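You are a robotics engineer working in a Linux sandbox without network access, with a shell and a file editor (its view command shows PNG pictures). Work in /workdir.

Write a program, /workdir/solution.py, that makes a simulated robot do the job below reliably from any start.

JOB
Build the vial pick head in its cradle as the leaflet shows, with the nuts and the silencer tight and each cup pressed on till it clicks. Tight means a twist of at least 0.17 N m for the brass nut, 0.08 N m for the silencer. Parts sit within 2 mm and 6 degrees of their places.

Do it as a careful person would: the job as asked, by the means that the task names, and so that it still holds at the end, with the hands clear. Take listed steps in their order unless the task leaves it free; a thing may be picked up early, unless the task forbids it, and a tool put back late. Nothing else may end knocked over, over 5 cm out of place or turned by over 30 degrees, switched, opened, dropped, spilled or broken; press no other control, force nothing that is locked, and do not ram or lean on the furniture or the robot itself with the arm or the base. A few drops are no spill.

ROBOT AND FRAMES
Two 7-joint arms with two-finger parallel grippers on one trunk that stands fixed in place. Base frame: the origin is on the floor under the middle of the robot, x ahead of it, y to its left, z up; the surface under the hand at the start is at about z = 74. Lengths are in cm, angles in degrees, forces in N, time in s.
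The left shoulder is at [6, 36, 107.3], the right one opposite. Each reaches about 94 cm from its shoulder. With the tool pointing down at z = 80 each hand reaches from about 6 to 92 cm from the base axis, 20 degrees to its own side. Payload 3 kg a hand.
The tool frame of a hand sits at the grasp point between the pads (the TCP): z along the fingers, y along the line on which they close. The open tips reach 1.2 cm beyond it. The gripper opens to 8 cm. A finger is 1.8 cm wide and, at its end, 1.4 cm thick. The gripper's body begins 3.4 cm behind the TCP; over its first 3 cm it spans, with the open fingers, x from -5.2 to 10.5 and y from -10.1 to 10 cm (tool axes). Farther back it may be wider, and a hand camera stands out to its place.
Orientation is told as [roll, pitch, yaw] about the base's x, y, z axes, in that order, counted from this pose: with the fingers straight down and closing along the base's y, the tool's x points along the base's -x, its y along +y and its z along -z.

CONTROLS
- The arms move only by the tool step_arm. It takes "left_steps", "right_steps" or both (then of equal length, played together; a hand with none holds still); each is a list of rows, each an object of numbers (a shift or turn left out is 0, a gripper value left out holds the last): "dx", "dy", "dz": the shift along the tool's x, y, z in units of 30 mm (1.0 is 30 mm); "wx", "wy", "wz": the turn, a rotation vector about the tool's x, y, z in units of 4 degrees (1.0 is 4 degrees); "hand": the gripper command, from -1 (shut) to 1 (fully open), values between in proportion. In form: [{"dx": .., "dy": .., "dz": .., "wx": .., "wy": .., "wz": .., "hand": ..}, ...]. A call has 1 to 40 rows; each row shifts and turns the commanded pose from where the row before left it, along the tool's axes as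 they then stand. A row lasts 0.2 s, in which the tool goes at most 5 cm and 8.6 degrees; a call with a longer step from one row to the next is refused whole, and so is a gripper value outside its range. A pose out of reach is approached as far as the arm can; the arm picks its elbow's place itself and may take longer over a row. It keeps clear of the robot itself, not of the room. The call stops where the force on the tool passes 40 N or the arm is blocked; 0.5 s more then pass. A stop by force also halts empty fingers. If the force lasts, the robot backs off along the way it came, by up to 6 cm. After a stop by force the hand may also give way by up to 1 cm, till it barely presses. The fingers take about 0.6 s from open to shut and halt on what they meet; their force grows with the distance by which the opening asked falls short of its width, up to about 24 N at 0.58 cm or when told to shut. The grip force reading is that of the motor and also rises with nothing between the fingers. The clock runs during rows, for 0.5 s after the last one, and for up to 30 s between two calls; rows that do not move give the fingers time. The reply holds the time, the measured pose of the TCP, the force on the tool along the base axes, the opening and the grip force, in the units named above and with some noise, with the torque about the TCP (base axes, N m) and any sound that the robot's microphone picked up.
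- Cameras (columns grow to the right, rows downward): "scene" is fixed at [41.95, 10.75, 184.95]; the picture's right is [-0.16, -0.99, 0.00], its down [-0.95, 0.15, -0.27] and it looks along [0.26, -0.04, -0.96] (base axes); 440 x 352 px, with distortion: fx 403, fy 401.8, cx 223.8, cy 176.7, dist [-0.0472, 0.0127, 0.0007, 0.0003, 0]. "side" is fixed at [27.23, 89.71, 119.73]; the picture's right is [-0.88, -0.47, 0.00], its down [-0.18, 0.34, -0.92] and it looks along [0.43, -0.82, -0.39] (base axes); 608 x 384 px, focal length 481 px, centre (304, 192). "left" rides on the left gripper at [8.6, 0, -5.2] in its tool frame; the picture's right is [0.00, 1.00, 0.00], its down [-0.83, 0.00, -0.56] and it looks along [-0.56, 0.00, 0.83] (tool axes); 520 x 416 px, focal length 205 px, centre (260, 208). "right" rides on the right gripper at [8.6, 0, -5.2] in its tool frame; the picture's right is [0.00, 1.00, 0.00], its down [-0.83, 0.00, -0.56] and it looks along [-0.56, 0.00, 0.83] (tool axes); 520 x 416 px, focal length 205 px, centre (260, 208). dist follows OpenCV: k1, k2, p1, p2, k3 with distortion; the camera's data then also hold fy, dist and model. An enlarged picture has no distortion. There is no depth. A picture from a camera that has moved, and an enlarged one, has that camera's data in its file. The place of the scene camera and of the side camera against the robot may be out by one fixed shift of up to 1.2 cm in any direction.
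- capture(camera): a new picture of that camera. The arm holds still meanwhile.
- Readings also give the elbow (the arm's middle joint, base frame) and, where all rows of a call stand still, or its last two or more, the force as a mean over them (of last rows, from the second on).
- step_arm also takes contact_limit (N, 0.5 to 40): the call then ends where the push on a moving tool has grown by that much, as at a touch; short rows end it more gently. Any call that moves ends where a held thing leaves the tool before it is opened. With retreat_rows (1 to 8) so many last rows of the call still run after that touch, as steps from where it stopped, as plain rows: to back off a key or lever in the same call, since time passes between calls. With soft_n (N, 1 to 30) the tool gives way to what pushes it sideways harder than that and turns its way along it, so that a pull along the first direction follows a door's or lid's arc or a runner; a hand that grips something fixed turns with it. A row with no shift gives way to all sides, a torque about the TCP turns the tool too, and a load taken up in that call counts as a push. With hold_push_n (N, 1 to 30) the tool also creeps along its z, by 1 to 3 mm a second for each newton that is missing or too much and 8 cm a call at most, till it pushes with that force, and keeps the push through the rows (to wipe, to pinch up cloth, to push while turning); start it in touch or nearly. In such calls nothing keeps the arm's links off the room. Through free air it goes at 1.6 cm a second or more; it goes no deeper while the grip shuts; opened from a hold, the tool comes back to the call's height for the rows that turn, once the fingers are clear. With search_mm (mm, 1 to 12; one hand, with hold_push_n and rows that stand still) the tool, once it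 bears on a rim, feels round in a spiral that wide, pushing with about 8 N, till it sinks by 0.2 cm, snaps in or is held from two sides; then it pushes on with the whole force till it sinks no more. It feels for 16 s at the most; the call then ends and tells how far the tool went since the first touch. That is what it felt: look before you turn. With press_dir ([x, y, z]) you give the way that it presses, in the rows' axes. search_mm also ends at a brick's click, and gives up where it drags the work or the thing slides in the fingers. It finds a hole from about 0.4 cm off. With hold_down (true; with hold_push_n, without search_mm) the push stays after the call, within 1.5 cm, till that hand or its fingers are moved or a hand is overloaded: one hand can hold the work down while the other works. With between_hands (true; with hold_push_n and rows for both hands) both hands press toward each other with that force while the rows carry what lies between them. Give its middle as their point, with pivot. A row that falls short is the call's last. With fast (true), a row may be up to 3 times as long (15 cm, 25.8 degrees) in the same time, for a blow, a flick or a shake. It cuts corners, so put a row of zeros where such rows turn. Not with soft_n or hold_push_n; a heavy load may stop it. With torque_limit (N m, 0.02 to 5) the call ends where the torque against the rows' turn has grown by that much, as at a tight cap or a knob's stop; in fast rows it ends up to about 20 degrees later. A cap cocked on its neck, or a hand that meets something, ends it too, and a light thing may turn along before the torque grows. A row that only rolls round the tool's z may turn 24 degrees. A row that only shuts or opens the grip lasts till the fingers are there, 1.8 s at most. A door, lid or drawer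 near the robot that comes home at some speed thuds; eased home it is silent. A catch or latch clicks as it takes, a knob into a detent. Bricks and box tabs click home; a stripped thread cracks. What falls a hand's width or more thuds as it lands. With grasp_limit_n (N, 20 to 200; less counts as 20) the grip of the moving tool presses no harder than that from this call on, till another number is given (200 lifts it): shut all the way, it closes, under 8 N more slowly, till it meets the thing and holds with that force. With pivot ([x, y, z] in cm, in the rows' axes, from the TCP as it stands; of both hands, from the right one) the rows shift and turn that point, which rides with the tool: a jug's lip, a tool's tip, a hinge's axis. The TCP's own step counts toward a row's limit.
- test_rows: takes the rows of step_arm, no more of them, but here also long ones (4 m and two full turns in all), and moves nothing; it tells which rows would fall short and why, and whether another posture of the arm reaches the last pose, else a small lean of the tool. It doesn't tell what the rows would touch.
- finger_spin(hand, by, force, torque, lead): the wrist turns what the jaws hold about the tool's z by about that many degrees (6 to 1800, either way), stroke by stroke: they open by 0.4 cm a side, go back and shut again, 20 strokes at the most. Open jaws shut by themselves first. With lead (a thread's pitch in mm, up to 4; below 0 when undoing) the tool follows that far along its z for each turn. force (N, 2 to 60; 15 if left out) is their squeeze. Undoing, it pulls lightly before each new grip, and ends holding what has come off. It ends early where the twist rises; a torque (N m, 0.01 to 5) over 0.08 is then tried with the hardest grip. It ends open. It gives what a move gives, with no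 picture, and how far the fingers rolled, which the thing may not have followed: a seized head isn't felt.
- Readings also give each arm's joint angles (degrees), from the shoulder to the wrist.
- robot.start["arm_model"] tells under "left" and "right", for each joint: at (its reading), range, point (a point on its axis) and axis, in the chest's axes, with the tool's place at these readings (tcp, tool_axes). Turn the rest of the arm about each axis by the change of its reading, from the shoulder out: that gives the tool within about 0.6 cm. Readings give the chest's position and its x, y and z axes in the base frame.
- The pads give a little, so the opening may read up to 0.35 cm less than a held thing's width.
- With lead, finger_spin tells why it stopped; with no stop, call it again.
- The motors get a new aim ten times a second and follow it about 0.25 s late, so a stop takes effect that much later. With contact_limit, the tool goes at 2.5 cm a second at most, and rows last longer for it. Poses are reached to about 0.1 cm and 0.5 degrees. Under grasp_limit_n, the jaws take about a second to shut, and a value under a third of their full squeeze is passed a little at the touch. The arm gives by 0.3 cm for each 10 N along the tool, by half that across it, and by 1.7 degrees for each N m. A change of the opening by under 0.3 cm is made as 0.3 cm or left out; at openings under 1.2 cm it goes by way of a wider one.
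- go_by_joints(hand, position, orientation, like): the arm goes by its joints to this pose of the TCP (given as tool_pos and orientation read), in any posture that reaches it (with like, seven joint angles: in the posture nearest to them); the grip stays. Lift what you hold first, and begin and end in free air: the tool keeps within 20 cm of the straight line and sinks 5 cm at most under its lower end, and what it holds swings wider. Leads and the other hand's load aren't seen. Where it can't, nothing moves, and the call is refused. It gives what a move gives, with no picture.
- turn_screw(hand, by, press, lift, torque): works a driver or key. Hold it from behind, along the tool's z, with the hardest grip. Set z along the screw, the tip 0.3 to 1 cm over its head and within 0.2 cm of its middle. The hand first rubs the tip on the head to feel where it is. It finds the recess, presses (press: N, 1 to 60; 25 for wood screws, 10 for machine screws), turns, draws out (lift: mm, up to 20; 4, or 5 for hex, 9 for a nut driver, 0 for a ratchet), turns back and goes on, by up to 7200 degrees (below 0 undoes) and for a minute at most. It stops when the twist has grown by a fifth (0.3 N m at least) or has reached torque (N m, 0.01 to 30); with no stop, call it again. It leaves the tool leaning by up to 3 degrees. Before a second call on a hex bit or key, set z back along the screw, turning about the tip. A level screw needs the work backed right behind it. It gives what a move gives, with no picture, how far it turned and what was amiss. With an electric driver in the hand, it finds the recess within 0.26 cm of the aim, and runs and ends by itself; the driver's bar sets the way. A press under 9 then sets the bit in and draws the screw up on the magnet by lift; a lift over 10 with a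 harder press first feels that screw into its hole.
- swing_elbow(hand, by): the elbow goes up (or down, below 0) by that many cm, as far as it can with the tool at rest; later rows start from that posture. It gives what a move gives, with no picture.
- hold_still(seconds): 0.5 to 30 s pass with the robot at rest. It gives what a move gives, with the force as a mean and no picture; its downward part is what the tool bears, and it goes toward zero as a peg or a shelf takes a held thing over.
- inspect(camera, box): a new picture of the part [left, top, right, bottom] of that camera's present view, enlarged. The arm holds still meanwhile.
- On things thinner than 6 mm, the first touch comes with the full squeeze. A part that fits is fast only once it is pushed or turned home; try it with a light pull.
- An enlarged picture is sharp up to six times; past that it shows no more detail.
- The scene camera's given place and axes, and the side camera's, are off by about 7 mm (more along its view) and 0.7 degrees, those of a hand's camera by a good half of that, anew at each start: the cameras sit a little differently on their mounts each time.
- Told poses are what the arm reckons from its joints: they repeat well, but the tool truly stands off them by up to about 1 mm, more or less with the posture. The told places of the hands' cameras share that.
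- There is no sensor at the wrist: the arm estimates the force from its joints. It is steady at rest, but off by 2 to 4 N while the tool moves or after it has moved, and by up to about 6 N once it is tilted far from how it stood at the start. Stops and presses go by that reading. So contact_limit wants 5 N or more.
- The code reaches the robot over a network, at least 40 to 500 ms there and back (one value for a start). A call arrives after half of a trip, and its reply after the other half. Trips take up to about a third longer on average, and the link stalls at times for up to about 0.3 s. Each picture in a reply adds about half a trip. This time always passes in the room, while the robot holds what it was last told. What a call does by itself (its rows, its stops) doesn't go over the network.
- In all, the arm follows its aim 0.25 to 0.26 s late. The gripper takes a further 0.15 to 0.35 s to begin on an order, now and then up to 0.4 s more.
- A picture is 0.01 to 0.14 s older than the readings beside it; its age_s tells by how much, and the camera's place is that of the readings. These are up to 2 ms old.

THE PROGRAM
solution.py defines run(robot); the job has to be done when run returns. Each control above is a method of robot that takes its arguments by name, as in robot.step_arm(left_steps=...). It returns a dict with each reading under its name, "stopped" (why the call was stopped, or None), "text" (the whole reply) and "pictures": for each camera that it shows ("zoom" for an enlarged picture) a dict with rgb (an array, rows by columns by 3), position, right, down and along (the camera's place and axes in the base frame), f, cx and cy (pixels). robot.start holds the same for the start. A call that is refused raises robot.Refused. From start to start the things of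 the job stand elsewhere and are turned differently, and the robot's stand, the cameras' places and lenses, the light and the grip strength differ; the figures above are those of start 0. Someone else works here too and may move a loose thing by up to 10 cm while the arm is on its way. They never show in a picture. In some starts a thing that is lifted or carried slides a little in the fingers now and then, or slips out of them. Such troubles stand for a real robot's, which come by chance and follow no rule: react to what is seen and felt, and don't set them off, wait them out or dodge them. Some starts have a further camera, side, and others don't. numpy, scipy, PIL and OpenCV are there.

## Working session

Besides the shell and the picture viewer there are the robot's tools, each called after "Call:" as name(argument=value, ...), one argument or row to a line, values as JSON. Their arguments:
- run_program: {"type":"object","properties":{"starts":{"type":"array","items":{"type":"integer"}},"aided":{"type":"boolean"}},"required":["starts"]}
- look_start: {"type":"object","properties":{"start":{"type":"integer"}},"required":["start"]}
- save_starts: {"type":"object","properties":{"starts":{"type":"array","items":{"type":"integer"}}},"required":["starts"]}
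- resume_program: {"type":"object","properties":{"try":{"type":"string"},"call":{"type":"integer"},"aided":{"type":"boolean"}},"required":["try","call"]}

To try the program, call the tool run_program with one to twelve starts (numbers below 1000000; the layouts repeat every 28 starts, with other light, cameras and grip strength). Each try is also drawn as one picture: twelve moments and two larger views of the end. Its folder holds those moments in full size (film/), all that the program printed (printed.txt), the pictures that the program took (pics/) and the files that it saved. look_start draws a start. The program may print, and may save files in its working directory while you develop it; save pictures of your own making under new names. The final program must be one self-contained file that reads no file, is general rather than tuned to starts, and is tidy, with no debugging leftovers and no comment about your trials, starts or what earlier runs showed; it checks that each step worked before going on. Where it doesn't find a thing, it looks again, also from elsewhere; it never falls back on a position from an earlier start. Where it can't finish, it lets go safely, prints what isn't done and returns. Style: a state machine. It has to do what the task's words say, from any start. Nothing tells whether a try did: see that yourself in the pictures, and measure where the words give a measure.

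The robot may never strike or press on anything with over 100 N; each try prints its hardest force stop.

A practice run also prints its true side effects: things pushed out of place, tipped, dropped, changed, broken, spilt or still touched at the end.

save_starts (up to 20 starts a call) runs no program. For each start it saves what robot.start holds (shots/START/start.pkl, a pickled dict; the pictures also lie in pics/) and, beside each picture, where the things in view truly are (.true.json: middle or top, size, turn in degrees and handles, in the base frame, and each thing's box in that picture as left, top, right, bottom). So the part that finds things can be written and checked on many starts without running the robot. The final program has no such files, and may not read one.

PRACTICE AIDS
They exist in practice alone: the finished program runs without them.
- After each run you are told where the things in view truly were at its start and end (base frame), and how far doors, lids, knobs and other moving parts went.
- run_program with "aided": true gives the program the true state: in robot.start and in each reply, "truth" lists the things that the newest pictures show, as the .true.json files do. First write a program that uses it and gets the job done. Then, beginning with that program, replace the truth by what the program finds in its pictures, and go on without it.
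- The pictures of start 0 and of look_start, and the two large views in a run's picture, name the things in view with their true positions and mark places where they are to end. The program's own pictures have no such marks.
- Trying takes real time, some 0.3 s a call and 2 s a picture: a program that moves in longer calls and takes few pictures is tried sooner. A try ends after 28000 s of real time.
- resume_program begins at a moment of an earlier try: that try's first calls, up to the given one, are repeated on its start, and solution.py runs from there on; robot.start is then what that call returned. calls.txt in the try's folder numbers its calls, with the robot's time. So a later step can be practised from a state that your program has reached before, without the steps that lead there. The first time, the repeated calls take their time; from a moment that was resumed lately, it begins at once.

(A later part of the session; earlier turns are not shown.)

```bash
cd /workdir/dev; cat src/40_bench.py; sed -n 105,205p src/20_vision.py; cat full.py snap.py mksnap.py build.sh | head -150
```

```text
# ---------------------------------------------------------------- the manifold and the cameras

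# Views of the manifold: station, height, way back toward the shoulder, turn of the last joint, outward lean.
CALIBRATION_VIEWS = ((3, 20, 2, 0, 0), (3, 11.5, 1, 60, 0), (3, 11.5, 1, 0, 0), (3, 10, 0, 0, 25),
                     (3, 11.5, 5, -10, -15), (-2, 11.5, 4, -40, 0), (8, 10, 3, -70, 0), (3, 11.5, 1, -110, 0))


def manifold_holes(plan):
    """The bar through the manifold's holes, turned toward its port, and the holes by station; or None."""
    spots = plan.dark_spots(HOLE_RADIUS, 0.2)
    body = cv2.blur(plan.grey, (int(2.0 / plan.step),) * 2)
    spots = spots[sample(body, plan.cell(spots) + 0.5) < 0.6]
    bar, met = row_of_spots(spots, STEM_HOLES + (PORT,), 0.35)
    return (bar, met) if len(met) == len(STEM_HOLES) + 1 else None


def manifold_skin(manifold):
    """Points on the manifold with its studs, its air fitting and the blocks of its cradle."""
    blocks = (((-10.5, -2.3, -2.6), (15.1, 2.3, 0)), ((-11.7, -3.4, -4.3), (-7.0, 3.4, -1.1)),
              ((11.6, -3.4, -4.3), (16.3, 3.4, -1.1)), ((6.7, 2.3, -2.2), (8.3, 4.6, -0.5)),
              *(((s - 0.3, -0.3, 0), (s + 0.3, 0.3, STUD_TOP)) for s in STUDS))
    return np.vstack([block_points(manifold.top, manifold.along, np.array(low), np.array(high))
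                      for low, high in blocks])


def spot_manifold(hand):
    """The manifold's rough place from where the hand is, or None."""
    found = manifold_holes(Plan(hand.look(), BENCH_GUESS + MANIFOLD_HEIGHT, hand.pos - 28, hand.pos + 28, 0.12))
    return found and found[0]


def adjust_mount(sightings, guess):
    """The camera's mounting error and the manifold's place that explain all sightings, and what is left over."""
    seen = [(view, {station: view.project(hole) for station, hole in holes.items()}) for view, holes in sightings]

    def misfit(q):
        bar, misses = Bar(q[6:9], bearing(q[9])), []
        for view, pixels in seen:
            view.remount(q[:6])
            misses += [(view.project(bar.point(station)) - pixel) / view.scale(bar.point(station))
                       for station, pixel in pixels.items()]
        return np.concatenate(misses)

    start = np.concatenate([np.zeros(6), guess.top, [heading(guess.along)]])
    q = least_squares(lambda q: np.append(misfit(q), q[:6] * 0.03), start, loss='soft_l1', f_scale=0.03).x
    return q[:6], Bar(q[6:9], bearing(q[9])), float(np.percentile(np.abs(misfit(q)), 90))


def fit_mount(views, guess):
    """The camera's mounting error and the manifold's place from pictures of its holes: first roughly, then finely."""
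    low, high = np.sort([guess.point(STEM_HOLES[-1]), guess.point(PORT)], axis=0)
    rows = [(view, manifold_holes(Plan(view, guess.top[2], low - 5, high + 5, 0.08))) for view in views]
    sightings = [(view, row[1]) for view, row in rows if row]
    for least in (18, 24, 34):
        if sum(len(holes) for _, holes in sightings) < least:
            raise Trouble('the camera saw too little of the manifold')
        mount, guess, error = adjust_mount(sightings, guess)
        sightings = []
        for view in views:
            view.remount(mount)
            holes = {station: fit_hole(view, guess.point(station), HOLE_RADIUS) for station in STEM_HOLES + (PORT,)}
            sightings.append((view, {station: hole for station, hole in holes.items() if hole is not None}))
    if error > 0.06:
        raise Trouble('the camera could not be calibrated')
    return mount, guess


def calibrate_camera(hand, guess):
    """Finds how the hand's camera sits, and where the manifold is by this arm's reckoning."""
    views = []
    for station, height, back, twist, lean in CALIBRATION_VIEWS:
        aim = guess.point(station, up=height)
        outward = unit(at_height(aim - hand.shoulder, 0))
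        axes = tool_axes(heading(outward) + twist * hand.side, lean * np.cross(outward, UP))
        hand.go((hand.within_reach(aim - back * outward, axes, 1.5), axes))
        hand.settle()
        views.append(hand.look(around([guess.point(STEM_HOLES[-1]), guess.point(PORT)], (3, 3, 0))))
    hand.mount, hand.manifold = fit_mount(views, guess)


# ---------------------------------------------------------------- the other things on the bench

def wide_plan(view, z, farthest, step):
    return Plan(view, z, (45, view.pos[1] - 35), (farthest, view.pos[1] + 35), step)


def spot_rack(view, bench):
    """The white rack's place in a picture, or None."""
    rack, match = wide_plan(view, bench + RACK_SIZE[2], 92, 0.25).pale_rectangle(RACK_SIZE)
    return Bar(rack.top, rack.along * np.sign(-rack.along[1])) if match > 0.58 else None


def redness(rgb):
    return (rgb[..., 0] - rgb[..., 1:].max(-1)) / (rgb.mean(-1) + 0.12)


def spot_plate(view, z):
    """The red plate's rough place, its top being at height z, or None."""
    plan = wide_plan(view, z, 115, 0.15)
    mask = cv2.morphologyEx((redness(plan.rgb) > 0.45).astype(np.uint8), cv2.MORPH_CLOSE, plan.disc(1.0)) > 0
    return next((Plate(bar.top, bar.along) for bar in plan.bars(mask, (19, 23.5), (2.8, 6.5))), None)


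def fit_plate(guess, view, loose, lean, reach=0.9):
    """The plate's pose from its edges and holes, and the share of them that was found."""
    seen, share = fit_part(Part(PLATE, guess.top, guess.along), [view], loose, np.array(lean), reach)
    return Plate(seen.foot, seen.axis), share


def spot_leaflet(view, bench, near):
    """Points on the leaflet's face, from the line along which it stands on the bench; none if it is not seen."""
    plan = Plan(view, bench, near - (0, 35, 0), near + (38, 35, 0), 0.25)
    cream = cv2.GaussianBlur(plan.rgb @ YELLOW + 0.15 * (plan.grey - 1), (0, 0), 1.0)
    paper = ((cream > 0.04) & (plan.grey > 0.85) & (redness(plan.rgb) < 0.2) & plan.valid).astype(np.uint8)
    paper = cv2.morphologyEx(cv2.morphologyEx(paper, cv2.MORPH_CLOSE, plan.disc(2.0)), cv2.MORPH_OPEN, plan.disc(4.0))
    rows, first = np.arange(len(paper)), paper.argmax(1)
    foot = plan.point(np.column_stack([first, rows])[(first > 0) & plan.valid[rows, first - 3]])
    best = []
    for along in (bearing(angle) for angle in range(55, 126)):
        across = foot @ np.cross(UP, along)
        on_line = np.abs(across - across[:, None]) < 0.4
        if len(foot) and on_line.sum(1).max() > len(best):
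            best, line = foot[on_line[on_line.sum(1).argmax()]], along
    if len(best) * plan.step < 10:
        return np.empty((0, 3))
    rise = UP + np.tan(np.radians(LEAFLET_LEAN)) * np.cross(line, UP)
    length = max(level_gap(best[0], best[-1]), LEAFLET_WIDTH)
    return np.array([(best[0] + best[-1]) / 2 + s * line + h * rise for h in np.arange(0, LEAFLET_HEIGHT, 0.8)
                     for s in np.arange(-length / 2 - 1, length / 2 + 1.5, 0.8)])
        return (np.asarray(point)[..., :2] - self.low) / self.step

    def disc(self, diameter):
        return cv2.getStructuringElement(cv2.MORPH_ELLIPSE, (int(diameter / self.step) // 2 * 2 + 1,) * 2)

    def bars(self, mask, length, width):
        """The patches of a mask whose length and width lie in these ranges, the best filled first."""
        found = []
        for contour in cv2.findContours((mask & self.valid).astype(np.uint8), cv2.RETR_EXTERNAL, 1)[0]:
            centre, sides, angle = cv2.minAreaRect(contour)
            long_side, short_side = max(sides) * self.step, min(sides) * self.step
            if length[0] < long_side < length[1] and width[0] < short_side < width[1]:
                fill = cv2.contourArea(contour) / (sides[0] * sides[1])
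                found.append((fill, Bar(self.point(centre), bearing(angle + 90 * (sides[1] > sides[0])))))
        return [bar for fill, bar in sorted(found, key=lambda item: -item[0]) if fill > 0.55]

    def pale_rectangle(self, size):
        """The rectangle of this size that is best marked off as paler than its surroundings, and how well."""
        light = cv2.GaussianBlur(np.log(self.grey + 0.03).astype(np.float32), (0, 0), 1.0)
        slopes = np.array(np.gradient(light)[::-1]) * ndimage.binary_erosion(self.valid, iterations=3)
        slopes /= np.linalg.norm(slopes, axis=0) + 0.015
        half = size[:2] / 2 / self.step
        inward = np.repeat([[0, -1], [0, 1], [-1, 0], [1, 0]], [36, 36, 12, 12], axis=0)
        along = np.concatenate([np.linspace(-0.9, 0.9, count) for count in (36, 36, 12, 12)])
        points = (np.abs(inward[:, ::-1]) * along[:, None] - inward) * half
        reach, best = int(np.hypot(*half)) + 1, (-1.0,)
        for angle in range(0, 180, 3):
            spin = turn(UP * angle)[:2, :2]
            cells = np.round(points @ spin.T).astype(int) + reach
            kernels = np.zeros((2, 2 * reach + 1, 2 * reach + 1), np.float32)
            kernels[:, cells[:, 1], cells[:, 0]] = spin @ inward.T
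            score = sum(cv2.filter2D(slope, -1, kernel, borderType=0) for slope, kernel in zip(slopes, kernels))
            _, top, _, cell = cv2.minMaxLoc(score)
            best = max(best, (top, *cell, angle))

        def match(q):
            spin = turn(UP * q[2])[:2, :2]
            cells = points @ spin.T + q[:2] + 0.5
            return np.mean(sum(sample(slope, cells) * normal for slope, normal in zip(slopes, spin @ inward.T)))

        first = np.array(best[1:], float)
        q = minimize(lambda q: -match(q), first, method='Nelder-Mead',
                     options={'initial_simplex': first + np.eye(4, 3), 'xatol': 0.05}).x
        return Bar(self.point(q[:2]), bearing(q[2])), match(q)

    def dark_spots(self, radius, contrast):
        """The middles of round spots that are darker than everything just around them."""
        light = np.log(self.grey + 0.03)
        reach = int(np.ceil(1.9 * radius / self.step))
        distance = np.hypot(*np.mgrid[-reach:reach + 1, -reach:reach + 1]) * self.step / radius
        inner, outer = (distance <= 0.75).astype(np.float32), ((distance > 1.35) & (distance <= 1.9))
        smooth = cv2.GaussianBlur(light, (0, 0), 0.2 * radius / self.step)
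        score = cv2.erode(smooth, outer.astype(np.uint8)) - cv2.filter2D(light, -1, inner / inner.sum())
        score[cv2.erode(self.valid.astype(np.uint8), np.ones(distance.shape, np.uint8)) == 0] = 0
        score = cv2.GaussianBlur(score, (0, 0), 0.2 * radius / self.step)
        peaks = (score > contrast) & (score == ndimage.maximum_filter(score, 2 * reach + 1))
        return self.point(np.argwhere(peaks)[:, ::-1])

    def best_stem(self):
        """Where and in which direction a black seal is best followed by a smooth, round, grey body, and how well."""
        light = cv2.GaussianBlur(np.log(self.grey + 0.03).astype(np.float32), (0, 0), 0.04 / self.step)
        colour = np.ptp(self.rgb, axis=2) / (self.grey + 0.1)
        inside = ndimage.binary_erosion(self.valid, iterations=3).astype(np.float32)
        dark = cv2.morphologyEx(light, cv2.MORPH_BLACKHAT, self.disc(0.5)) * inside
        cells = np.argwhere(dark > 0.6)[:, ::-1]
        cells, best = cells[::len(cells) // 1500 + 1], (0.0, None, 0)

        def beside(image, alongs, acrosses):
            shifts = np.array(list(product(alongs, acrosses))) @ turn(-UP * angle)[:2, :2] / self.step
            return sample(image, cells + 0.5 + shifts[:, None]).reshape(len(alongs), len(acrosses), -1)

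        for angle in range(0, 360 if len(cells) else 0, 6):
            before, seal, after = beside(light, (-0.3, 0, 0.3), (-0.2, 0, 0.2))
            body = beside(light, (1.7, 2.2, 2.7, 3.2), (-0.4, -0.2, 0, 0.2, 0.4))
            spigot = (before + after).mean(0) / 2
            flaws = np.array([0.8 / np.maximum((np.minimum(before, after) - seal).mean(0), 0.01),
                              0.1 / (body.mean(0).std(0) + 0.001), body.std(0).mean(0) / 0.08,
                              np.abs(spigot - body[:, 1:4].mean((0, 1))) / 0.5,
                              beside(colour, (-0.3, 0.3, 2.0, 3.0), (0,)).mean((0, 1)) / 0.15])
            score = beside(inside, (-0.3, 1.7, 3.2), (-0.5, 0.5)).min((0, 1)) / np.sqrt((flaws ** 2).mean(0))
            if score.max() > best[0]:
                best = (score.max(), self.point(cells[score.argmax()]), angle)
        return best

    def busy_spots(self):
        """The places where edges crowd as they do on a part, the busiest first."""
        light = cv2.GaussianBlur(np.log(self.grey + 0.03).astype(np.float32), (0, 0), 1.0)
        slope = np.hypot(*np.gradient(light)) / self.step * ndimage.binary_erosion(self.valid, iterations=4)
        score = cv2.GaussianBlur(slope / (slope + 0.5), (0, 0), 0.7 / self.step)
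        peaks = (score > 0.28) & (score == ndimage.maximum_filter(score, int(2.5 / self.step)))
        return self.point(np.argwhere(peaks)[np.argsort(-score[peaks]), ::-1])


def steepest(values, offsets, blur):
    """For each row of samples: the offset at which it rises most steeply, and how steeply."""
    slope = np.maximum(ndimage.gaussian_filter1d(values, blur, axis=-1, order=1, mode='nearest'), 0)
    peak = slope.argmax(-1)[..., None]
    weight = slope ** 3 * (np.abs(np.arange(len(offsets)) - peak) <= 2 * blur) + 1e-30
    return (weight * offsets).sum(-1) / weight.sum(-1), slope.max(-1)


_run = run
def _wrap(name):
    f = getattr(Job, name)
    def g(self):
        if type(REC).__name__ != 'Replay': _pickle.dump(snap(self), open(f'snap_{REC.n + OFFSET}_{name}.pkl', 'wb'))
        globals()['JOB'] = self
        if name in STOP_AT or len(self.filled) >= STOP_FILLED or REC.n > MAX_CALLS: raise SystemError('stop')
        print(('\n' if name in ('fetch', 'gather') else '') + f'[{REC.n} {self.left.readings["time_s"]:.0f}s {name}]', end=' '); return f(self)
    setattr(Job, name, g)
MAX_CALLS = globals().get('MAX_CALLS', 1100); OFFSET = globals().get('OFFSET', 0); STOP_AT = globals().get('STOP_AT', ()); STOP_FILLED = globals().get('STOP_FILLED', 99)
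if 'SNAP' in globals():
    def _first(self):
        unsnap(self, SNAP); return State[FIRST]
    Job.calibrate = _first
for _s in State:
    _n = _s.name.lower()
    if _n != 'done' and not (_n == 'calibrate' and 'SNAP' in globals()): _wrap(_n)
import builtins as _bi
_log = []
def print(*a, end=' | ', **k):
    _log.append(' '.join(map(str, a)) + end)
    if type(globals().get('REC')).__name__ != 'Replay': open('log.txt', 'a').write(_log[-1])
def run(robot):
    dev_main(robot, _run)
    j = globals().get('JOB'); _bi.print('filled', len(j.filled), ''.join(_log)[-300:])
import zlib as _z, base64 as _b
OFFSET=189;FIRST='FETCH'
SNAP=_pickle.loads(_z.decompress(_b.b64decode('eJzNnQ9s3Od9nyWLlmhLkWVRlixOf0hROvG/SPH+8o6847kWm0ZxVMtuRa+ppcZUbYWWXFPOKgwBlAxRV4Rdh4odkqBohaVQkEHLuqhbo3UIr+ms1FuTZtWSRk26aknHJAuH2VXg2bMR7Kjf9/P+oZ87oMNaxyjq5H34vu/zvr/f3SMCNnK+5ddvvrHqzl8fnO+eu/vnpk+/7+n5ycqjHx7d1HdsZm7dzPSJkzPTZ+fnVk/Mv3e+u/5/k5Wfrt2ZMFlrP3nnr/qPn78zMh3jbSN3/lqJr328/tcnJmtbkn0b4U1/vPzXlxrh9bz41WS01sKzDS+8yfhKMrrwMqsJv/TxRIJx+dusdjm5rPKrfGuGK6t58Utm1Mpqwht5ca25uTl+gPfW6IN8axftuDtYTXg3X8ucrdnZHO/hvYX38sEu2GiK1YT387nP26QeVhPuZbVztmY/qwkPsprwAVabNaOh5niY954x4YN8MOERVnOYz60t06wmnGG147ZlltWEc6w2ZVvmWE04z2rCBVY7akajrCZcZLXDZlRkNeESqx0yozFWEx5nNeEyq1VstMxqwpXDiAsmXLmKewtPbMeDOXwe1XSeiUU8t3CV1fpttMpqNywWvmPJz63AvmMRtssKOobYdwzxel78emIUdIxw0LEI1xKjoGOIfccibIkNOob4Vb41w0HHIqwn0cpqwht5cUts0DHED/Dewg/yranAO1hN2HcswpdsUmdzvIf3lvBePphwitWE9/O5L5pRD6sJ97KaEtvPasKDrCZ8gNVU4KHmeJj31neG7xjiEVZTYkf43MJpVhPOsNqsGWVZTTjHakpsjtWE86wmowKraXSU1YSLrHbcRousJlxiNSV2jNWEx1lNuMxqR21SmdWEfccirFHfMcS+YxFWYn3HGC/iuYWrrKYCV1nN1qy1u2tJRlbgre5aInwrmVRrc08M8Sb3xCJ8M5lUu7c5bmE1wwtvuOcd4RvJaNAxxC+xuR036BjiV9lcl7WaF79uk1pZTXgjL24FDjqG+AHeW4l9kB+o8A5WE97N16JXrLM53sN7K7F7+WDCKVYT3s/nvmxr9rCacC+rqcD9rCY8yGoyOsBqGh1qjod574t2noN8MOERVlNiR/jcwmlWu2BGGVYTzrKacI7V9GWYYzXhPKspsQVWEx5lNeEiq83apCKrCZdYTQUeYzXhcVbTpDKrOcxqwr5jEVaBfccQ+45FWIn1HWO8iOcWrrKaClxltdctFq5jRxPHFdh1LMa3kzV9xxi7jsV4KVnTd4xxC6sZ9h2LsV3WwhKbC19jcytweZHVhF9jNUts5S6eLdzKasL38cGswJXNPFt4K6tp0nZeXHgHmwvv5lu7bpM6ebZwF6upwHt5tnCKZ18zo/2sJtzD5xbu5UvVZ6ef1YQHWU2JPcBqwkOML9uWw7y38EE+mPAIq6nAI3xu4TSraTTDasJZVhPOsZoKnGM14TyrqcAFVhMeZbULNqnIag6zmnCJ1fQtP8ZqwuOsds7WLLOaw6wm7DoWYxXYdYyx61iMVWDXsQZ4Ec+t26iymsOodmyDxcJ3LFlmBfYdi/DaZPGgY4h9xyJsWwYdQ9yCakps0DHES2ju8DU0V4GDjiF+jdUssUHHELeymvB9fDC9BZt5tvBWVrMCBx1DvIPNb9pl7eZbE+5sPruL1VTgvby4cIrNdRv7+Vo02sNqSmwfqwn3s5r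wIKupwAdYTXjoKs6+ZlsOn0c14YOHcXHhke1ori1HFvFahNOsdsW2zPClCmf5WpTYHN+5w3xrwnl+JCpwgdWER1lNaxZZzWFWEy6xmgo8xmrC46w2Z1uWWc1hVlNifccY8/MWnuCXSS/oBL+pDvO7psRWWc1hVDvWYbHwHUu2M2zCQccQ+44h9h2LcFtiFHQMcQurbUiMgo4hXmJz4WtsbgUOOob4NVbT6F08W7gV1ZTYoGOINzefvRXVVOCgY4h3oLlL7G68NYc7ebbe3y5WE97Liwun2PyWrbmfr0W4h9WU2D5WE+5nNeFBVlOBD7CasO9YhDXJdwyx71iElVjfMcaLeC3CaVarmVGG1YSzrKbE5ljNYVYTzrOaRgusJjzKaldstMhqDrOaEltiNeExVhMeZ7VLNqnMag6zmt7fCi/uMJsLT/DeKrDvGGNWU4GrrOYwqh2zT17QseTnDPcns4OOIfYdQ+w7FuFUMhp0DHELq3Uko0HHEC+xuT2JoGOEg44hfo3V2szoLp4t3MpqltigY4g382xLbNAxxNt5ceEdbK41d/OtCXfibJfYLlRzeC8u7nAKzV2B9+O1ONzDaipwH6sJ97OaPpiDrCZ8gNWEfccifMuMfMcQ+45FWIn1HWO8iNcinGa1GzaaYTXhLKvpNnKs5jCrKbF5VhMusJrwKKvVbFKR1RxmNSW2xGrCY6wmPM5qWrPMag6zmgpcmcLZDtdQTYmdSOHiDs+hucO38VpU4CqrOYxqxw5ZLHzHkgswXElGg44h9h2LcCEZDTqG+N7muIXVRpLbCDqGeInNLbFBxwgHHYuwPcegY4SDjiFuZTUrcNAxxJt5tl7vrawmvJ0XF97B5m02aTffmnAnz1aBu1hNeC8vvtbWTLG58H6+FmHfsQjLqI/VNNqPai6xg6jm8AFUc9h3LML61PuOIfYdi7AK7DvGeJGuxSU2zWrCGVYTzrKaCpxjNYdZTYnNs5pwgdWER1nthq1ZZDWHWU2PucRqwmOsdt3WHGc14TKrOcxqioDvGOMaqimxvmOM59Bct+E7hrjKag6j2jGb5Dv2WHI/ho8ms33HGLuOxfjwyt/HGN/L+FAy6juG2HeM8RKbW4F9xxD7jsXYEus7hth3jHErq+k89/HBNLqZZ1uBfccYb+fF9YLuYHNh1zHGnTxbBe5iNeG9vLg+tyk2F97P1yLcw2oqcB+rCfezmgo8yGrCB1htrRm5jjF2HWPsOhZjncd1rAFepGtxiU2jmsMZVHM4i2quwDlU85jVVOA8qwkXWE1rjrKacJHVHGY1FbjEasJjrHbTthxnNeEyqymxZVYTdh1rgGuopvfXdawBnkPz6zbJdYxxldUcRrVj9rGubXef0OT6VuCt7uOPuM19gCN8PNmytsl9OyC+h/e289TW8OKGF15vOnvhe4ytwMmr9FY1w+UGs+0VKzfYW29gA3NLbKXBuYXvaz7bdyzCVuCgY4i38+IFM9rBz1t4N5sLd/JsbdnFasJ7eXEVOMXmwr5jEdYnr4fVhPtYTbif1VTgQVYTPsBq+kLyHUPsO4bYdyzCKrDvGONFvJYNtmaa1YQzrKbEZllNOMdqDrOaHlSe1YQLqOYSO4pqDhdRzSW2iGoOl1DN4TFWWzKjcVYTLrOajMqsplHfMcY1VFOBfccYz6G5Cuw7hrjKakpsFdWOnbNY+I4lt7sC+44h9h2L8GwyGnQM8T2890xyG0HHCAcdi7AJBx0jHHSMcLnBbCtwucHehisNzPWgGpxbuMGtCTe4cytwpcETE27wvPXZ2eG+chF3sJoS28mLC3exufBe3rtiW6b4YMLdrKbE9rCacB+rCfezmiYN8myNHuDZ/TbqO4bYdyzC+krxHUPsO8Z4ES+1w7ZMs5pwhtW0ZZbVhHOspsTmWE04z2rCBVZTgUdZTbjIakpskdWES6wmPMZqen/HWU24jGquwGVUc9h3LMIqjO8YYt8xxnNk7grsO4a4ymo6TxXVjtmWQceSy1+B/bdihC8ko0HHEPtvZMT38N72mIOOEQ46FmFLbNAxwskib1UzXG4wezYxKjfY23ClgbkVuNLg3MINbk1PosGdCzd4Yhpt8LyP25a+Y4g7WE1vYCcvLtzF5sJ7ee+jNinFBxPuZjV9KfSwmnAfqymx/awmPMhqwkOsVrHRIV5ceJjNldiDvLfwCB9Mo2lWc5jVhDOspgJnWU04x2r6rsyzmsOsJlxgtQ5b03cMse9YhDXqO4bYdyzCbTbqO4Z4nNWEy6ymApdZTdh3LMJKrO8YYt8xxnNorufoO4a4imquwFVWu2Sx8N9ryQWswP5bMcI2KegYYv+NjPge3vtismbQMcJBxyJsdxl0jPCqVaxmiS03mC3cYG/DlQbmen8bnFu4wa1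ZYisN7ly4wRMTbvC8Z21N3zHEHaymAnfy4sJdbC7hvby3cIoPptFuVlOBe1hNuI/V9NHqZzXhQVY7amsOsZrDvLjwMJvr2+4g7y08wgc7ZJPSrOYwqwlnWE0F9h1DnGM1FTjPag6zmtYssJrwKKsJF1lNBS6xmsOslrItx1hNeJzVhMuspgJXWM1hXlxtrLC58ATv3WajE3ww4SqrOcxqKrDvWISvWizc99rjiewK7L4VY3zFfl1z36mM3TdyjC8na/qOMV7Dixv2HYuxFdh3DLHvWIxtUrnBbOEGe2u0gbkVuNLg3MINbk1/2Glw58INntgFG23wvIVdxxh3sJoK3MmLC3ex+TmbtJf3Fk7xwZTYblYT7mE14T5WU4H7WU14kNU0OsRqDvPiwsNsrgIf5L2FR/hgU7ZmmtUcZjUlNsNqwllWE86xmgqcZzWHWe2QbVlgNeFRVhMuspoKXGI1h1mtYEZjrCY8zmoyKrOaRius5jAvrgJX2Fx4gvdO2ZoTfDDhKqs5zGoqcJXVrlsstru9kxdkBfbfihG2NgYdQ+y/kSN8Ldky6BjiNby44aBjEbYCBx0jHHQswlbgcoPZwg32tsRWGpgLNzi3cINbswJXGty5cIMnpi0bPG+N+o5FWIntYDXhTl5cuIvNVeC9vLdwig+mxHazmnAPqwn3sZoK3M9qwoOsds62HGI1h3lxJXaYzYUP8t7CI3ywGdsyzWoOs5q2zLCacJbVNJpjNRU4z2oOs9qUGRVYTXiU1ZTYIqsJl1jNYVY7bKNjrCY8zmpKbJnVhCus5jAvrgJX2Fx4gvdWgSf4YMJVVtOaVVZzmNVuWizcP7/2ePKhXIHdP/0W4xvJpJr7Z+cY38eL26RaK88WXsOzLbFBxxB/rykOOhbhWjJabjBbuMHelthKA3Phe3i2JTboGOI2XlzYdyzCV+yqt/Pewjv4kSixHawm3MmLC3ex+SVbcy/vLZzig2nLblYT7mE1JbaP1YT7WU14kNXmbNIQqznMiyuxw2wufJD3Fh7hg503ozSrOcxqKnCG1YSzrKbE5lhNOM9qDrPajI0WWE14lNU0WmQ14RKrOcxqx23SGKsJj7OaClxmNeEKqymxFV7cYTYXnuC9VeAJPphwldWU2CqrOcxqSxYL37Hki9DwYjI76Bhi3zHE9/Hit5I1g44hdv8WVowtsQuvsZrwIs++kRiVr7k7R7zEasLu312LsSa1sJrwvaxmia1sao7b2Fx4K5vXzKid1YR38sFU4I7muJPVrtqkLp4tvJfNhVN8LSpwNx9MuIfVlNg+VhPuZzXhQVa7ZEZDrOYwLy7hYTbX6EHe+6KdZ4QPJpxmNYdZTQXOsJpwltWU2ByrCedZzWFWO2+TCqwmPMpqKnCR1YRLrDZrk0qsJjzGasLjrKYC+44hrrCa1qzw4g6zuRI7wXs7zAcTrrKaClxlNYdRbcrWDDqWfPHb7NeT2UHHEPuORfh2smbQMcStzWf7jkXYChx0DPEiz07+S9gxxEusJvwGH8wKHHQMse9YhK3AQccQt7H5DTPayubC7awmvJMPpjU7muNO3vu6naeLDya8j9WEU3xuFbib1YR7WE0F7mM14QFWu2pbDrKa8ND25ngR91aBh6/iwYQPnke1y7bmyGE8t3CaD+Yw35oKnOFzC/uORViTcvzEhPOsdtEm5VlNuMBqwqOspgIXWU24xGoXbM0SqwmPsZqe4zirCZdXqk13xz9QYTk1uMLLO8zus7bpBF+Mw3w04SqrqcFVVnMY1abaLBeuZD+VfNwMb0gm+ZIxdiWL8drEyJeMcWvz2a5kMTYjXzLGizhbDfYlY7yEaoqsLxliXzLG97KaNdiXjHEbmy/apK1sLtzOasI7+WBqcEdz3Ml7q8FdfDDhfaymyLqSMe5mNeEeVtNoH6sJD7DadZs0yGrCrmQN8CLurQa7kjF2JYvxNdvSlYxxmtW0ZZrVhDOsptEsq6nBOVYTzrPaZTPKs5pwgdUU2VFWEy6ymnCJ1fQWlFhNeIzVFNlxVhN2JWPsOhZjNdh1rAHmT8kFmzTBezvMHwOdp8pqDrOawxyLlMXCdyx5dIY7ktlBxxD7jkXYHnPQMcStPFuJ9R0jHHQM8SLPtgIHHUO8xGqW2KBjhIOOIb6X1TRpU3PchuYqcNAxxO2o5hK7Ew/mcEdz3Ml7q8BdeDCH97GavhRSfG7hblYT7mE1FbiP1YQHWO2mGQ2ymrDvWISVWN8xxL5jiH3HIqzj+o4hTrOaEptmNeEMqymxWVYTzrGacJ7VrtlontWEC6ym0VFWEy6ymnCJ1a7YpBKrCY+xmgo8zmrCZVZTYisbmuNZ3Nvhm3gwvd4TFVRz+DKeW4mtsprDrOYwqk3Zpz7oWHJ9K7DvGGLfsQj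3J6NBxxC38mwl1neMcNAxxIs82wocdAzxEqvZ+xt0jHDQsQhbYoOOId7UHLexuV6SrWwu3M5qSuxOPphwR3PcyXtryy4+mPA+VHMFTuG5He5GNZfYHlRzuA/VHB5gtSVbc5DVhH3HIqxvO98xxL5jEb5lRr5jiH3HEKdZTd8ZaVYTzrCaEptlNeEcqwnnWU3PMc9qwgVWU4FHWU24yGo1m1RiNYdZTXiM1VRg3zHEZVbTmr5jjGdxb4dv4sFUYN8xxpfx3BqtsprDrHbJtqyi2tQhi4XvWHKWFdh3DLHvWITtuEHHELfy7IL9uuY7RjjoWIRty6BjhIOOIV5iNStw0DHCQccibIkNOoZ4U3PcxuYdtuVWNhduZzV9MHfywYQ7GLfZaCfvLdzFBxPex2p6+1N8bmHfsQgrsT2sJtzHajIaYDWNDrKasO9YiF2BfccQ+45F+LaN+o4h9h1DnGY1FTjNasK+YxHWpCyrCedY7ZZNyrOaw6wmXGA1fRmOsppwkdVu2JolVnOY1YR9xyKsF3Sc1YTLrKYC+44xnsW9a7al7xhi3zHGl/HcKnCV1RxmNV1WFdWmpiwWD7rPd3L5K/AD7hMa4aPJ4rXN7uOPeGNz3Oq+HSJsD6q2mvc2vPAqL26JXfj2iK6FcPklXlz4ZVaz51h+k29Nj7mFsRU46BjiTYx1njY2F97Kewu388FU4J18a8IdjFMm3Ml7C/uORViJ3cdqwik+t3A3q+kbp4fVhPtYrc3WHGA14UFWE/Ydi7A+1r5jiH3HIrzWJvmOIfYdi7DOk2Y1h1lNOINqrsBZVHM4h2ousXlU8xjVHC6wmgo8ymrCRVbTliVWc5jVlNgxVhMeZzXhMqvpW953jPEs7n3DRn3HEPuOMb6M59Ynr8pqDrPadVuzimpTMxYL17GfTp7NCuw6FuOTyeK+Y4w3NseuYzE+noz6jiH2HYuxFdh3DLHvWIwtsb5jjN/kWzPsOxZjvYHrWU14E88+ZMfdwmrC23hxvYHtfGvCO/lahDt4tgq8h9WEu3hxCe9jc42m+FqEu1lNBe5lNeE+np2y0QGeLTzIB1NiXcca4EXcW9h1LMZa03WMsetYjJXYNKs5zGrCGVbT91WW1YRzrLbWtsyzmsOspgdVYDXhUVYTLqKaK3AJ1TxGNZfYMVRzeBzVHC6zmgrsOtYAz+LeEnYdY+w6FmMl1nWMcZXVHGY1GVVRbcouK+hYcj8rsO9YhM8lo0HHEG9kbMJBxxCv5r0NBx2LsBU46BjhoGMRtjWDjiH2HYuwJTboGOL1rCa8iWdPmfAWVhPexosrse18a8I7+VqEO3i2Plp7WE24ixdXgfexubDvWIT10epmNeFeVhPuY7WCjQ6wmvAgq2nSEM/W6DCrOcyL99voQTYXHuFrUYHTrCacYTUlNsNqwllWE86xmhqRZzWHF3G2Eus7hth3DLHvWIQ32KjvGGNWU4HHWE14nNX0JMqsJuw7xniW9nYF9h1D7DsWYSXWdwxxFdVcYqus5jCqTV20WPiOJde3AvuORXgumRR0DPFGxheS0aBjiFfz3oaDjkXY3oKgY4SDjkXYChx0DPGbfGt6Ei3N8XpWE97Es2dsdAurCW/jxXVZ7XxrGt3J13Lctuzg2cJ7WE24ixdXgfexuXCKr0WJ7WY14V5WE+5jNX1nDLCa8CCrqcBDPFt4mNUqNjrMiwsfZHPhEb4WFTjNasK+YxHWpAyrCWdZTTjHav22Zp7VhAuspgIXWE14lNU6bM0iqwmXWE14jNUUvzFWEx5nNSW2zGrCle04WwmpnEc1hxdxceGJw2iuAk9cxWsR9h2LsC7Ld4zxTTyYpTPoWCKxAvuORfhSsnjQMcQbGduaQccQr+a9LbFBxxD7jhEOOhZhK3DQMcRv8q1ZYoOOIfYdi7BesU08W3gLqwlv48WtwEHHEO/ka9Er1sGzhfewmnAXL64C+44hTvG1yKib1TTay2rHbbSP1YQHWE14kNVU4CGeLTzMakdt0jAvLnyQzYVH+Fr0heQ7hjjDaipwhtWEs6xWsTVzrCacZzXhAqupwAVWEx5lNW1ZZDVh37EIK7FjrOYwqwmPs5oKXGY1Yd+xCHeYke8Y40VcXNh3LMLa0ncMcZXV2mxSldUcZrVrFgvfseTnDJtR0DHEvmOINzK+Yr+u+Y4hXs17W2KDjiH2HYuwJTboGOKXWU34Tb41rdnSHK9ntYs2uolnC29hNeFtvLgVOOgY4p18LRdsUgfPFt7DanpBu3hx4X1sLpzia1GBu1lNuJfVZm3LPlYTHmA14UFWU4GHeLbwMKvpPMO8uPBBNldifccQp1lNOMNqKnCG1YSzrHbUtsyxmnCe1fRVWmA1h1lNeJTVDplRkdWES6ymxI6xmsOsJjz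OaipwmdWEfcciLGHfMcaLuLgS6zvG+Cpei3CV1VK2ZZXVHGY1u8vag7oW+5+ZMXw9Ga09oBMy3qwnFuNaMlp7hx4J49bms1fzbCuw7xjjb7O5XbXvGOOXWU3YdSzGVmDfMcbrWe2ynWcTzxbewmqWWN8xxu18a8I7+Vo02sGzhfewmhLbxYsL72Nz4RRfiwrczWrCvax2wSb1sZrwAKvpkzfIasJDzWcPs9o5MxrmxYUPsrkSO8LXIpxmNeEMq6nAGVYTzrKajHKsptE8qymxBVZzmNWER1ltykaLrCZcYjUVeIzVHGY1NWKc1YTLrCbsOhbjQzbJdawBXsTFlVjXsQb4Kl6LcJXVCjZaZTWHWe2WxcJ3LHE0fDOZHXQMse9YhG8kk4KOIV7Hiwuvcs87wja68IPm+BarWYHLN3hv4VfY3BJb/iHfmuHK3U1nVzaw2jWbdD+rCW/hvfUObeO9hdv51oR3sZoK3MF7C+/h2SpwF6sJ7+NzK7EpNhfuZjXhXlaTUR+raXSA1ZTYQVYTHmo+e5jV5mzNYV5c+CCbq8AjfC3CaVbTV0qG1RxmNeEsq52z0RyrCedZTYktsJrDrDZjo6OsJlxkNeESq2nSGKs5zGpK7DirCZdZTdh3LMIqsO8Y40VcXAX2HWN8Fa9Fk6qs5jCrOcxqty0WvmPJMoaXktlBxxD7jkXYtgw6hngdL67E+o4RDjqG+BarWYGDjiF+hc0tsUHHCAcdQ7yB1XSe+1lNeAvvbQUOOoa4nW+tZka7WE24gxcX3sPmKnAX7y28jw+mD8d+VhPuZjXhXla7YkZ9rCY8wGoq8AFWEx46jItfsknD29Hc4UXcW/jgVTyYbmOEzYXTfC1KrO8YY761ORvN8iMRzrGacJ7VVOACqznMaudt0iirCRdZTbjEaiqw7xhjVlOBx1lNuMxqSmyFXyaHz6Oaw/yuacsJfpEd5lfxuG1ZZTWHWc1hVHvCrjroWCKxAvuOIfYdC/HU6/brmu8Y4nW4uEus7xjhoGOIb7GaFTjoGOJX2NzuMugY4aBjEb5lRhtYTfh+VhPewntbgYOOIW7nW7thW+5iNeEOXlzYdyzC2rKL99boPj6YCryf1YS7Wa1mk3pZTbiP1YQHWE0FPsBqwr5jEb5qRr5jjBdxbyXWdwzxyHlUE06zmgqcYTWHWe2SbZllNeEcqwnnWU2PucBqDrPaRTMaZTXhIqspsSVWEx5jNYf5XVOBx/lFFi7zqyjhCu/tMB/MYb41FXiCz+0wX+qsjVZZzWFWU2KrqPZEWzI76Fjycyuw7xhi37EIb0j2DjqGeB0vvjYxCjpGOOhYhM0o6BjhoGOIX0FzFTjoGOGgYxG+bVtuQDWH70c1h7fw3lbgoGOI2/HWXIF3sZpwBy+uxO5hc+Eu3lvYdyzCKvB+VhPuZrUbZtTLasJ9rKbRAVYTPsBqwr5jEb5ua/qOMV7EvZVY3zHEvmOI06ymAmdYzWFWk1GW1TSaYzUlNs9qwgVWc5jVLtvoKKsJF1lNiS2xmvAYqznManp/x1lNuMxqF22S/Q/1NcRzaK7Rym3cW3hiCg/mcA3VLphRldUcZjUdt4pqT9iavmP2j0euwK5jMe5IFvcdY+w6xngdL25vge8YYt+xGFtifccQ+44xfoXNrcC+Y4h9x2K81iZtYDXh+1lNk7bw3sLbeG/hdrw1V+BdqOZwBy7uErsHzR3u4r2V2H14MIf3s5pwN6vpO6OX1YT7WE2JHWA14QOsJuw6FuObJuw61gAv4t4qsOsYY9exGOu4aVYTzrCaw6x23UazrCacYzV9GeZZTbjAag6z2jWbNMpqwkVW06QSqwmPsZoSO8ZqwuOsJlxmtcu2putYAzyH5kqs6xhj17EGuIZq+mBWWc1hVlOBq6j2RCGZHXQseTYrsO9YhG006Bhi3zHE63jx/uQ8QccIBx2LsF1W0DHCQccibIkNOob4h3xrhoOORViv9wZWE76f1SyxQccQb+O9lVjfMcS7WE24gxdXgfewuXAX760t9/HBhPezmka7Uc0VuBfVHO5DNVfgAVRz+ACqucT6jiH2HWO8iHtr1HcMse9YhJXYNKsJZ1jNYVa7aZOyrCacYzUVOM9qwgVW03MssJrwKKsJF1lNBS6xmvAYq+lbfozVhMdZTbjMaiqw7xjjOTTXlr5jiH3HInzF1vQdQ1xlNYdZTQWurlSbvjA/1/L8ife9f35uTfXE8/MfnO+eW3P2zHPzT6+5M/PIN54886e7b09WHt7xS29e6/rkZOXR7176pwO33rE88e4TM2dO/7z9aPnSX//Dz/7wxWcnF/7XG9+Z+ehD/2wyueNVq+o/+sLyT8+cOTM7PV//2bm7j8ycODu9vNmpf71u1Srb62iPXcxD537yw5+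+uKG+1xdGe7547lP1BU79rvs5WzX497pWxRu1HDnx/Nk7J7l79ukTz03Xtz6a/L3l6GMPv3t++UdOnjlz1p3xr774rQ9XPld/cI/+1uc/8Ee/W9/3Nx44/LEn1925nBO/+Mzs/Iqd36Jw5ydnXzj9/vnJcnLFI3N3P/fM6fc93XBqLH3qD+rnW76PP6z//dR/qP8/J3vqi/6Kjnzzn4/8xsaF+oPM/9759LPXl1V7Pz70+Y3LV/Qf33pFJHrqS+uWB0zz1JebzPp/c/wvL33k5TPPTFZ+bNftd5/aumvZse3TvUOPN3DUa/J36vilDZ/99e99a7JyqOUry27Ljvs+szj8+o/SPb64/cvrnnxusjL5/QffPPLj25Yd+0u/uVR7mxxbj77z8MOPPPTwoys9Pz/1Ez94+euTlXd+9Xv/7Xd++VLd8w+W/74/9nSPucnz/vb/D8+1R49MvNXy8Fe/lr8w9a7J2v3/Y+uu93zgeN3yQ/+ze+47LX9jSwn8bVi+e9Mn/+zesV+YLP/FRMffr7Xnli3/9JVPv/Gdt8lyzUOPH1mp+LOf+8nvf2T3ZK33tz90ZtXT36wrfvjHv/upnW+XIl/ke/7tP/qr+ge6/oftLXc+M8uWriV/ow/P36blkde/8Ks/0/1q/ReK3LZj39o+/XZbwuM+kv3MB39q5geTlZ577vqvq/7z7/0IKj6ydPboP7n97snK+s/9uy9u+k89b7dig4/2mXqwX/xa/Re4bcO/+mLLh95uS3rWH7MYrvqZ/3Pl5nfHfwQVH+m57/XnJx+erPS3fuOjV37hHW+74iOPP7ayNJ+t1/DHvjJZ2fLedy7/OfZHUPE9V9b/4ppD35ys3fUnH3jy6//yyt+p4vTc2pPPzMxMP1X/VWCu9akzL/zc2ZMvzCz/l7Wz0/VfC56af2TunrPP/PzTZ6dP1//LL8+1nn2+/kMz07Pz71pV/yP92enn6v9p99y656efPfH8+2eXZ7bMTJ+0P/I/e+aF0/qj/cKf/cp7/rL41BOT5a+8671//L5XJur/4R984v1HfuevJxe+8ehjx//FU384ufBH9T+qPPrYicmFr93971d/8vSB5T/Ltz574vQzJ8/MPDV/6l/ZhYa/qFTK//2lnQ9MVvb/+Ud+6eJffKw+8qnlr+/++BeVhZP1P2g8+fXPTC40+kXl6emZ5dO2zD534vS8oy/M3f388vHv/H70j1u1XPnLLz5b/1z++eTCZ5ef1eV/M7nw+z0/+5t/r/UTk+Xrn//L3647TS48kf3W93c8NDBZ/rXl033htWWjj9aXwGNkv/PVk39Snax0b3157a987veXj3H0f3/55rb4GOVRW7PBMU79Wn39R05dbF3+pdX+9egXXhj8v/CFW50=')))
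import sys,glob,pickle,zlib,base64,os
f=sorted(glob.glob(f'/workdir/runs/{sys.argv[1]}*/snap_{sys.argv[2]}*.pkl'));assert len(f)==1,f
d=pickle.load(open(f[0],'rb'));print(f[0]);_,n,state=os.path.basename(f[0])[:-4].split('_',2)
open('/workdir/dev/snap.py','w').write("import zlib as _z, base64 as _b\nOFFSET=%s;FIRST=%r\nSNAP=_pickle.loads(_z.decompress(_b.b64decode(%r)))\n"%(n,state.upper(),base64.b64encode(zlib.compress(pickle.dumps(d))).decode()))
#!/bin/bash
# usage: dev/build.sh [tail.py ...]
cd /workdir && cat dev/src/*.py "$@" > solution.py && python3 -m py_compile solution.py && wc -l solution.py
```

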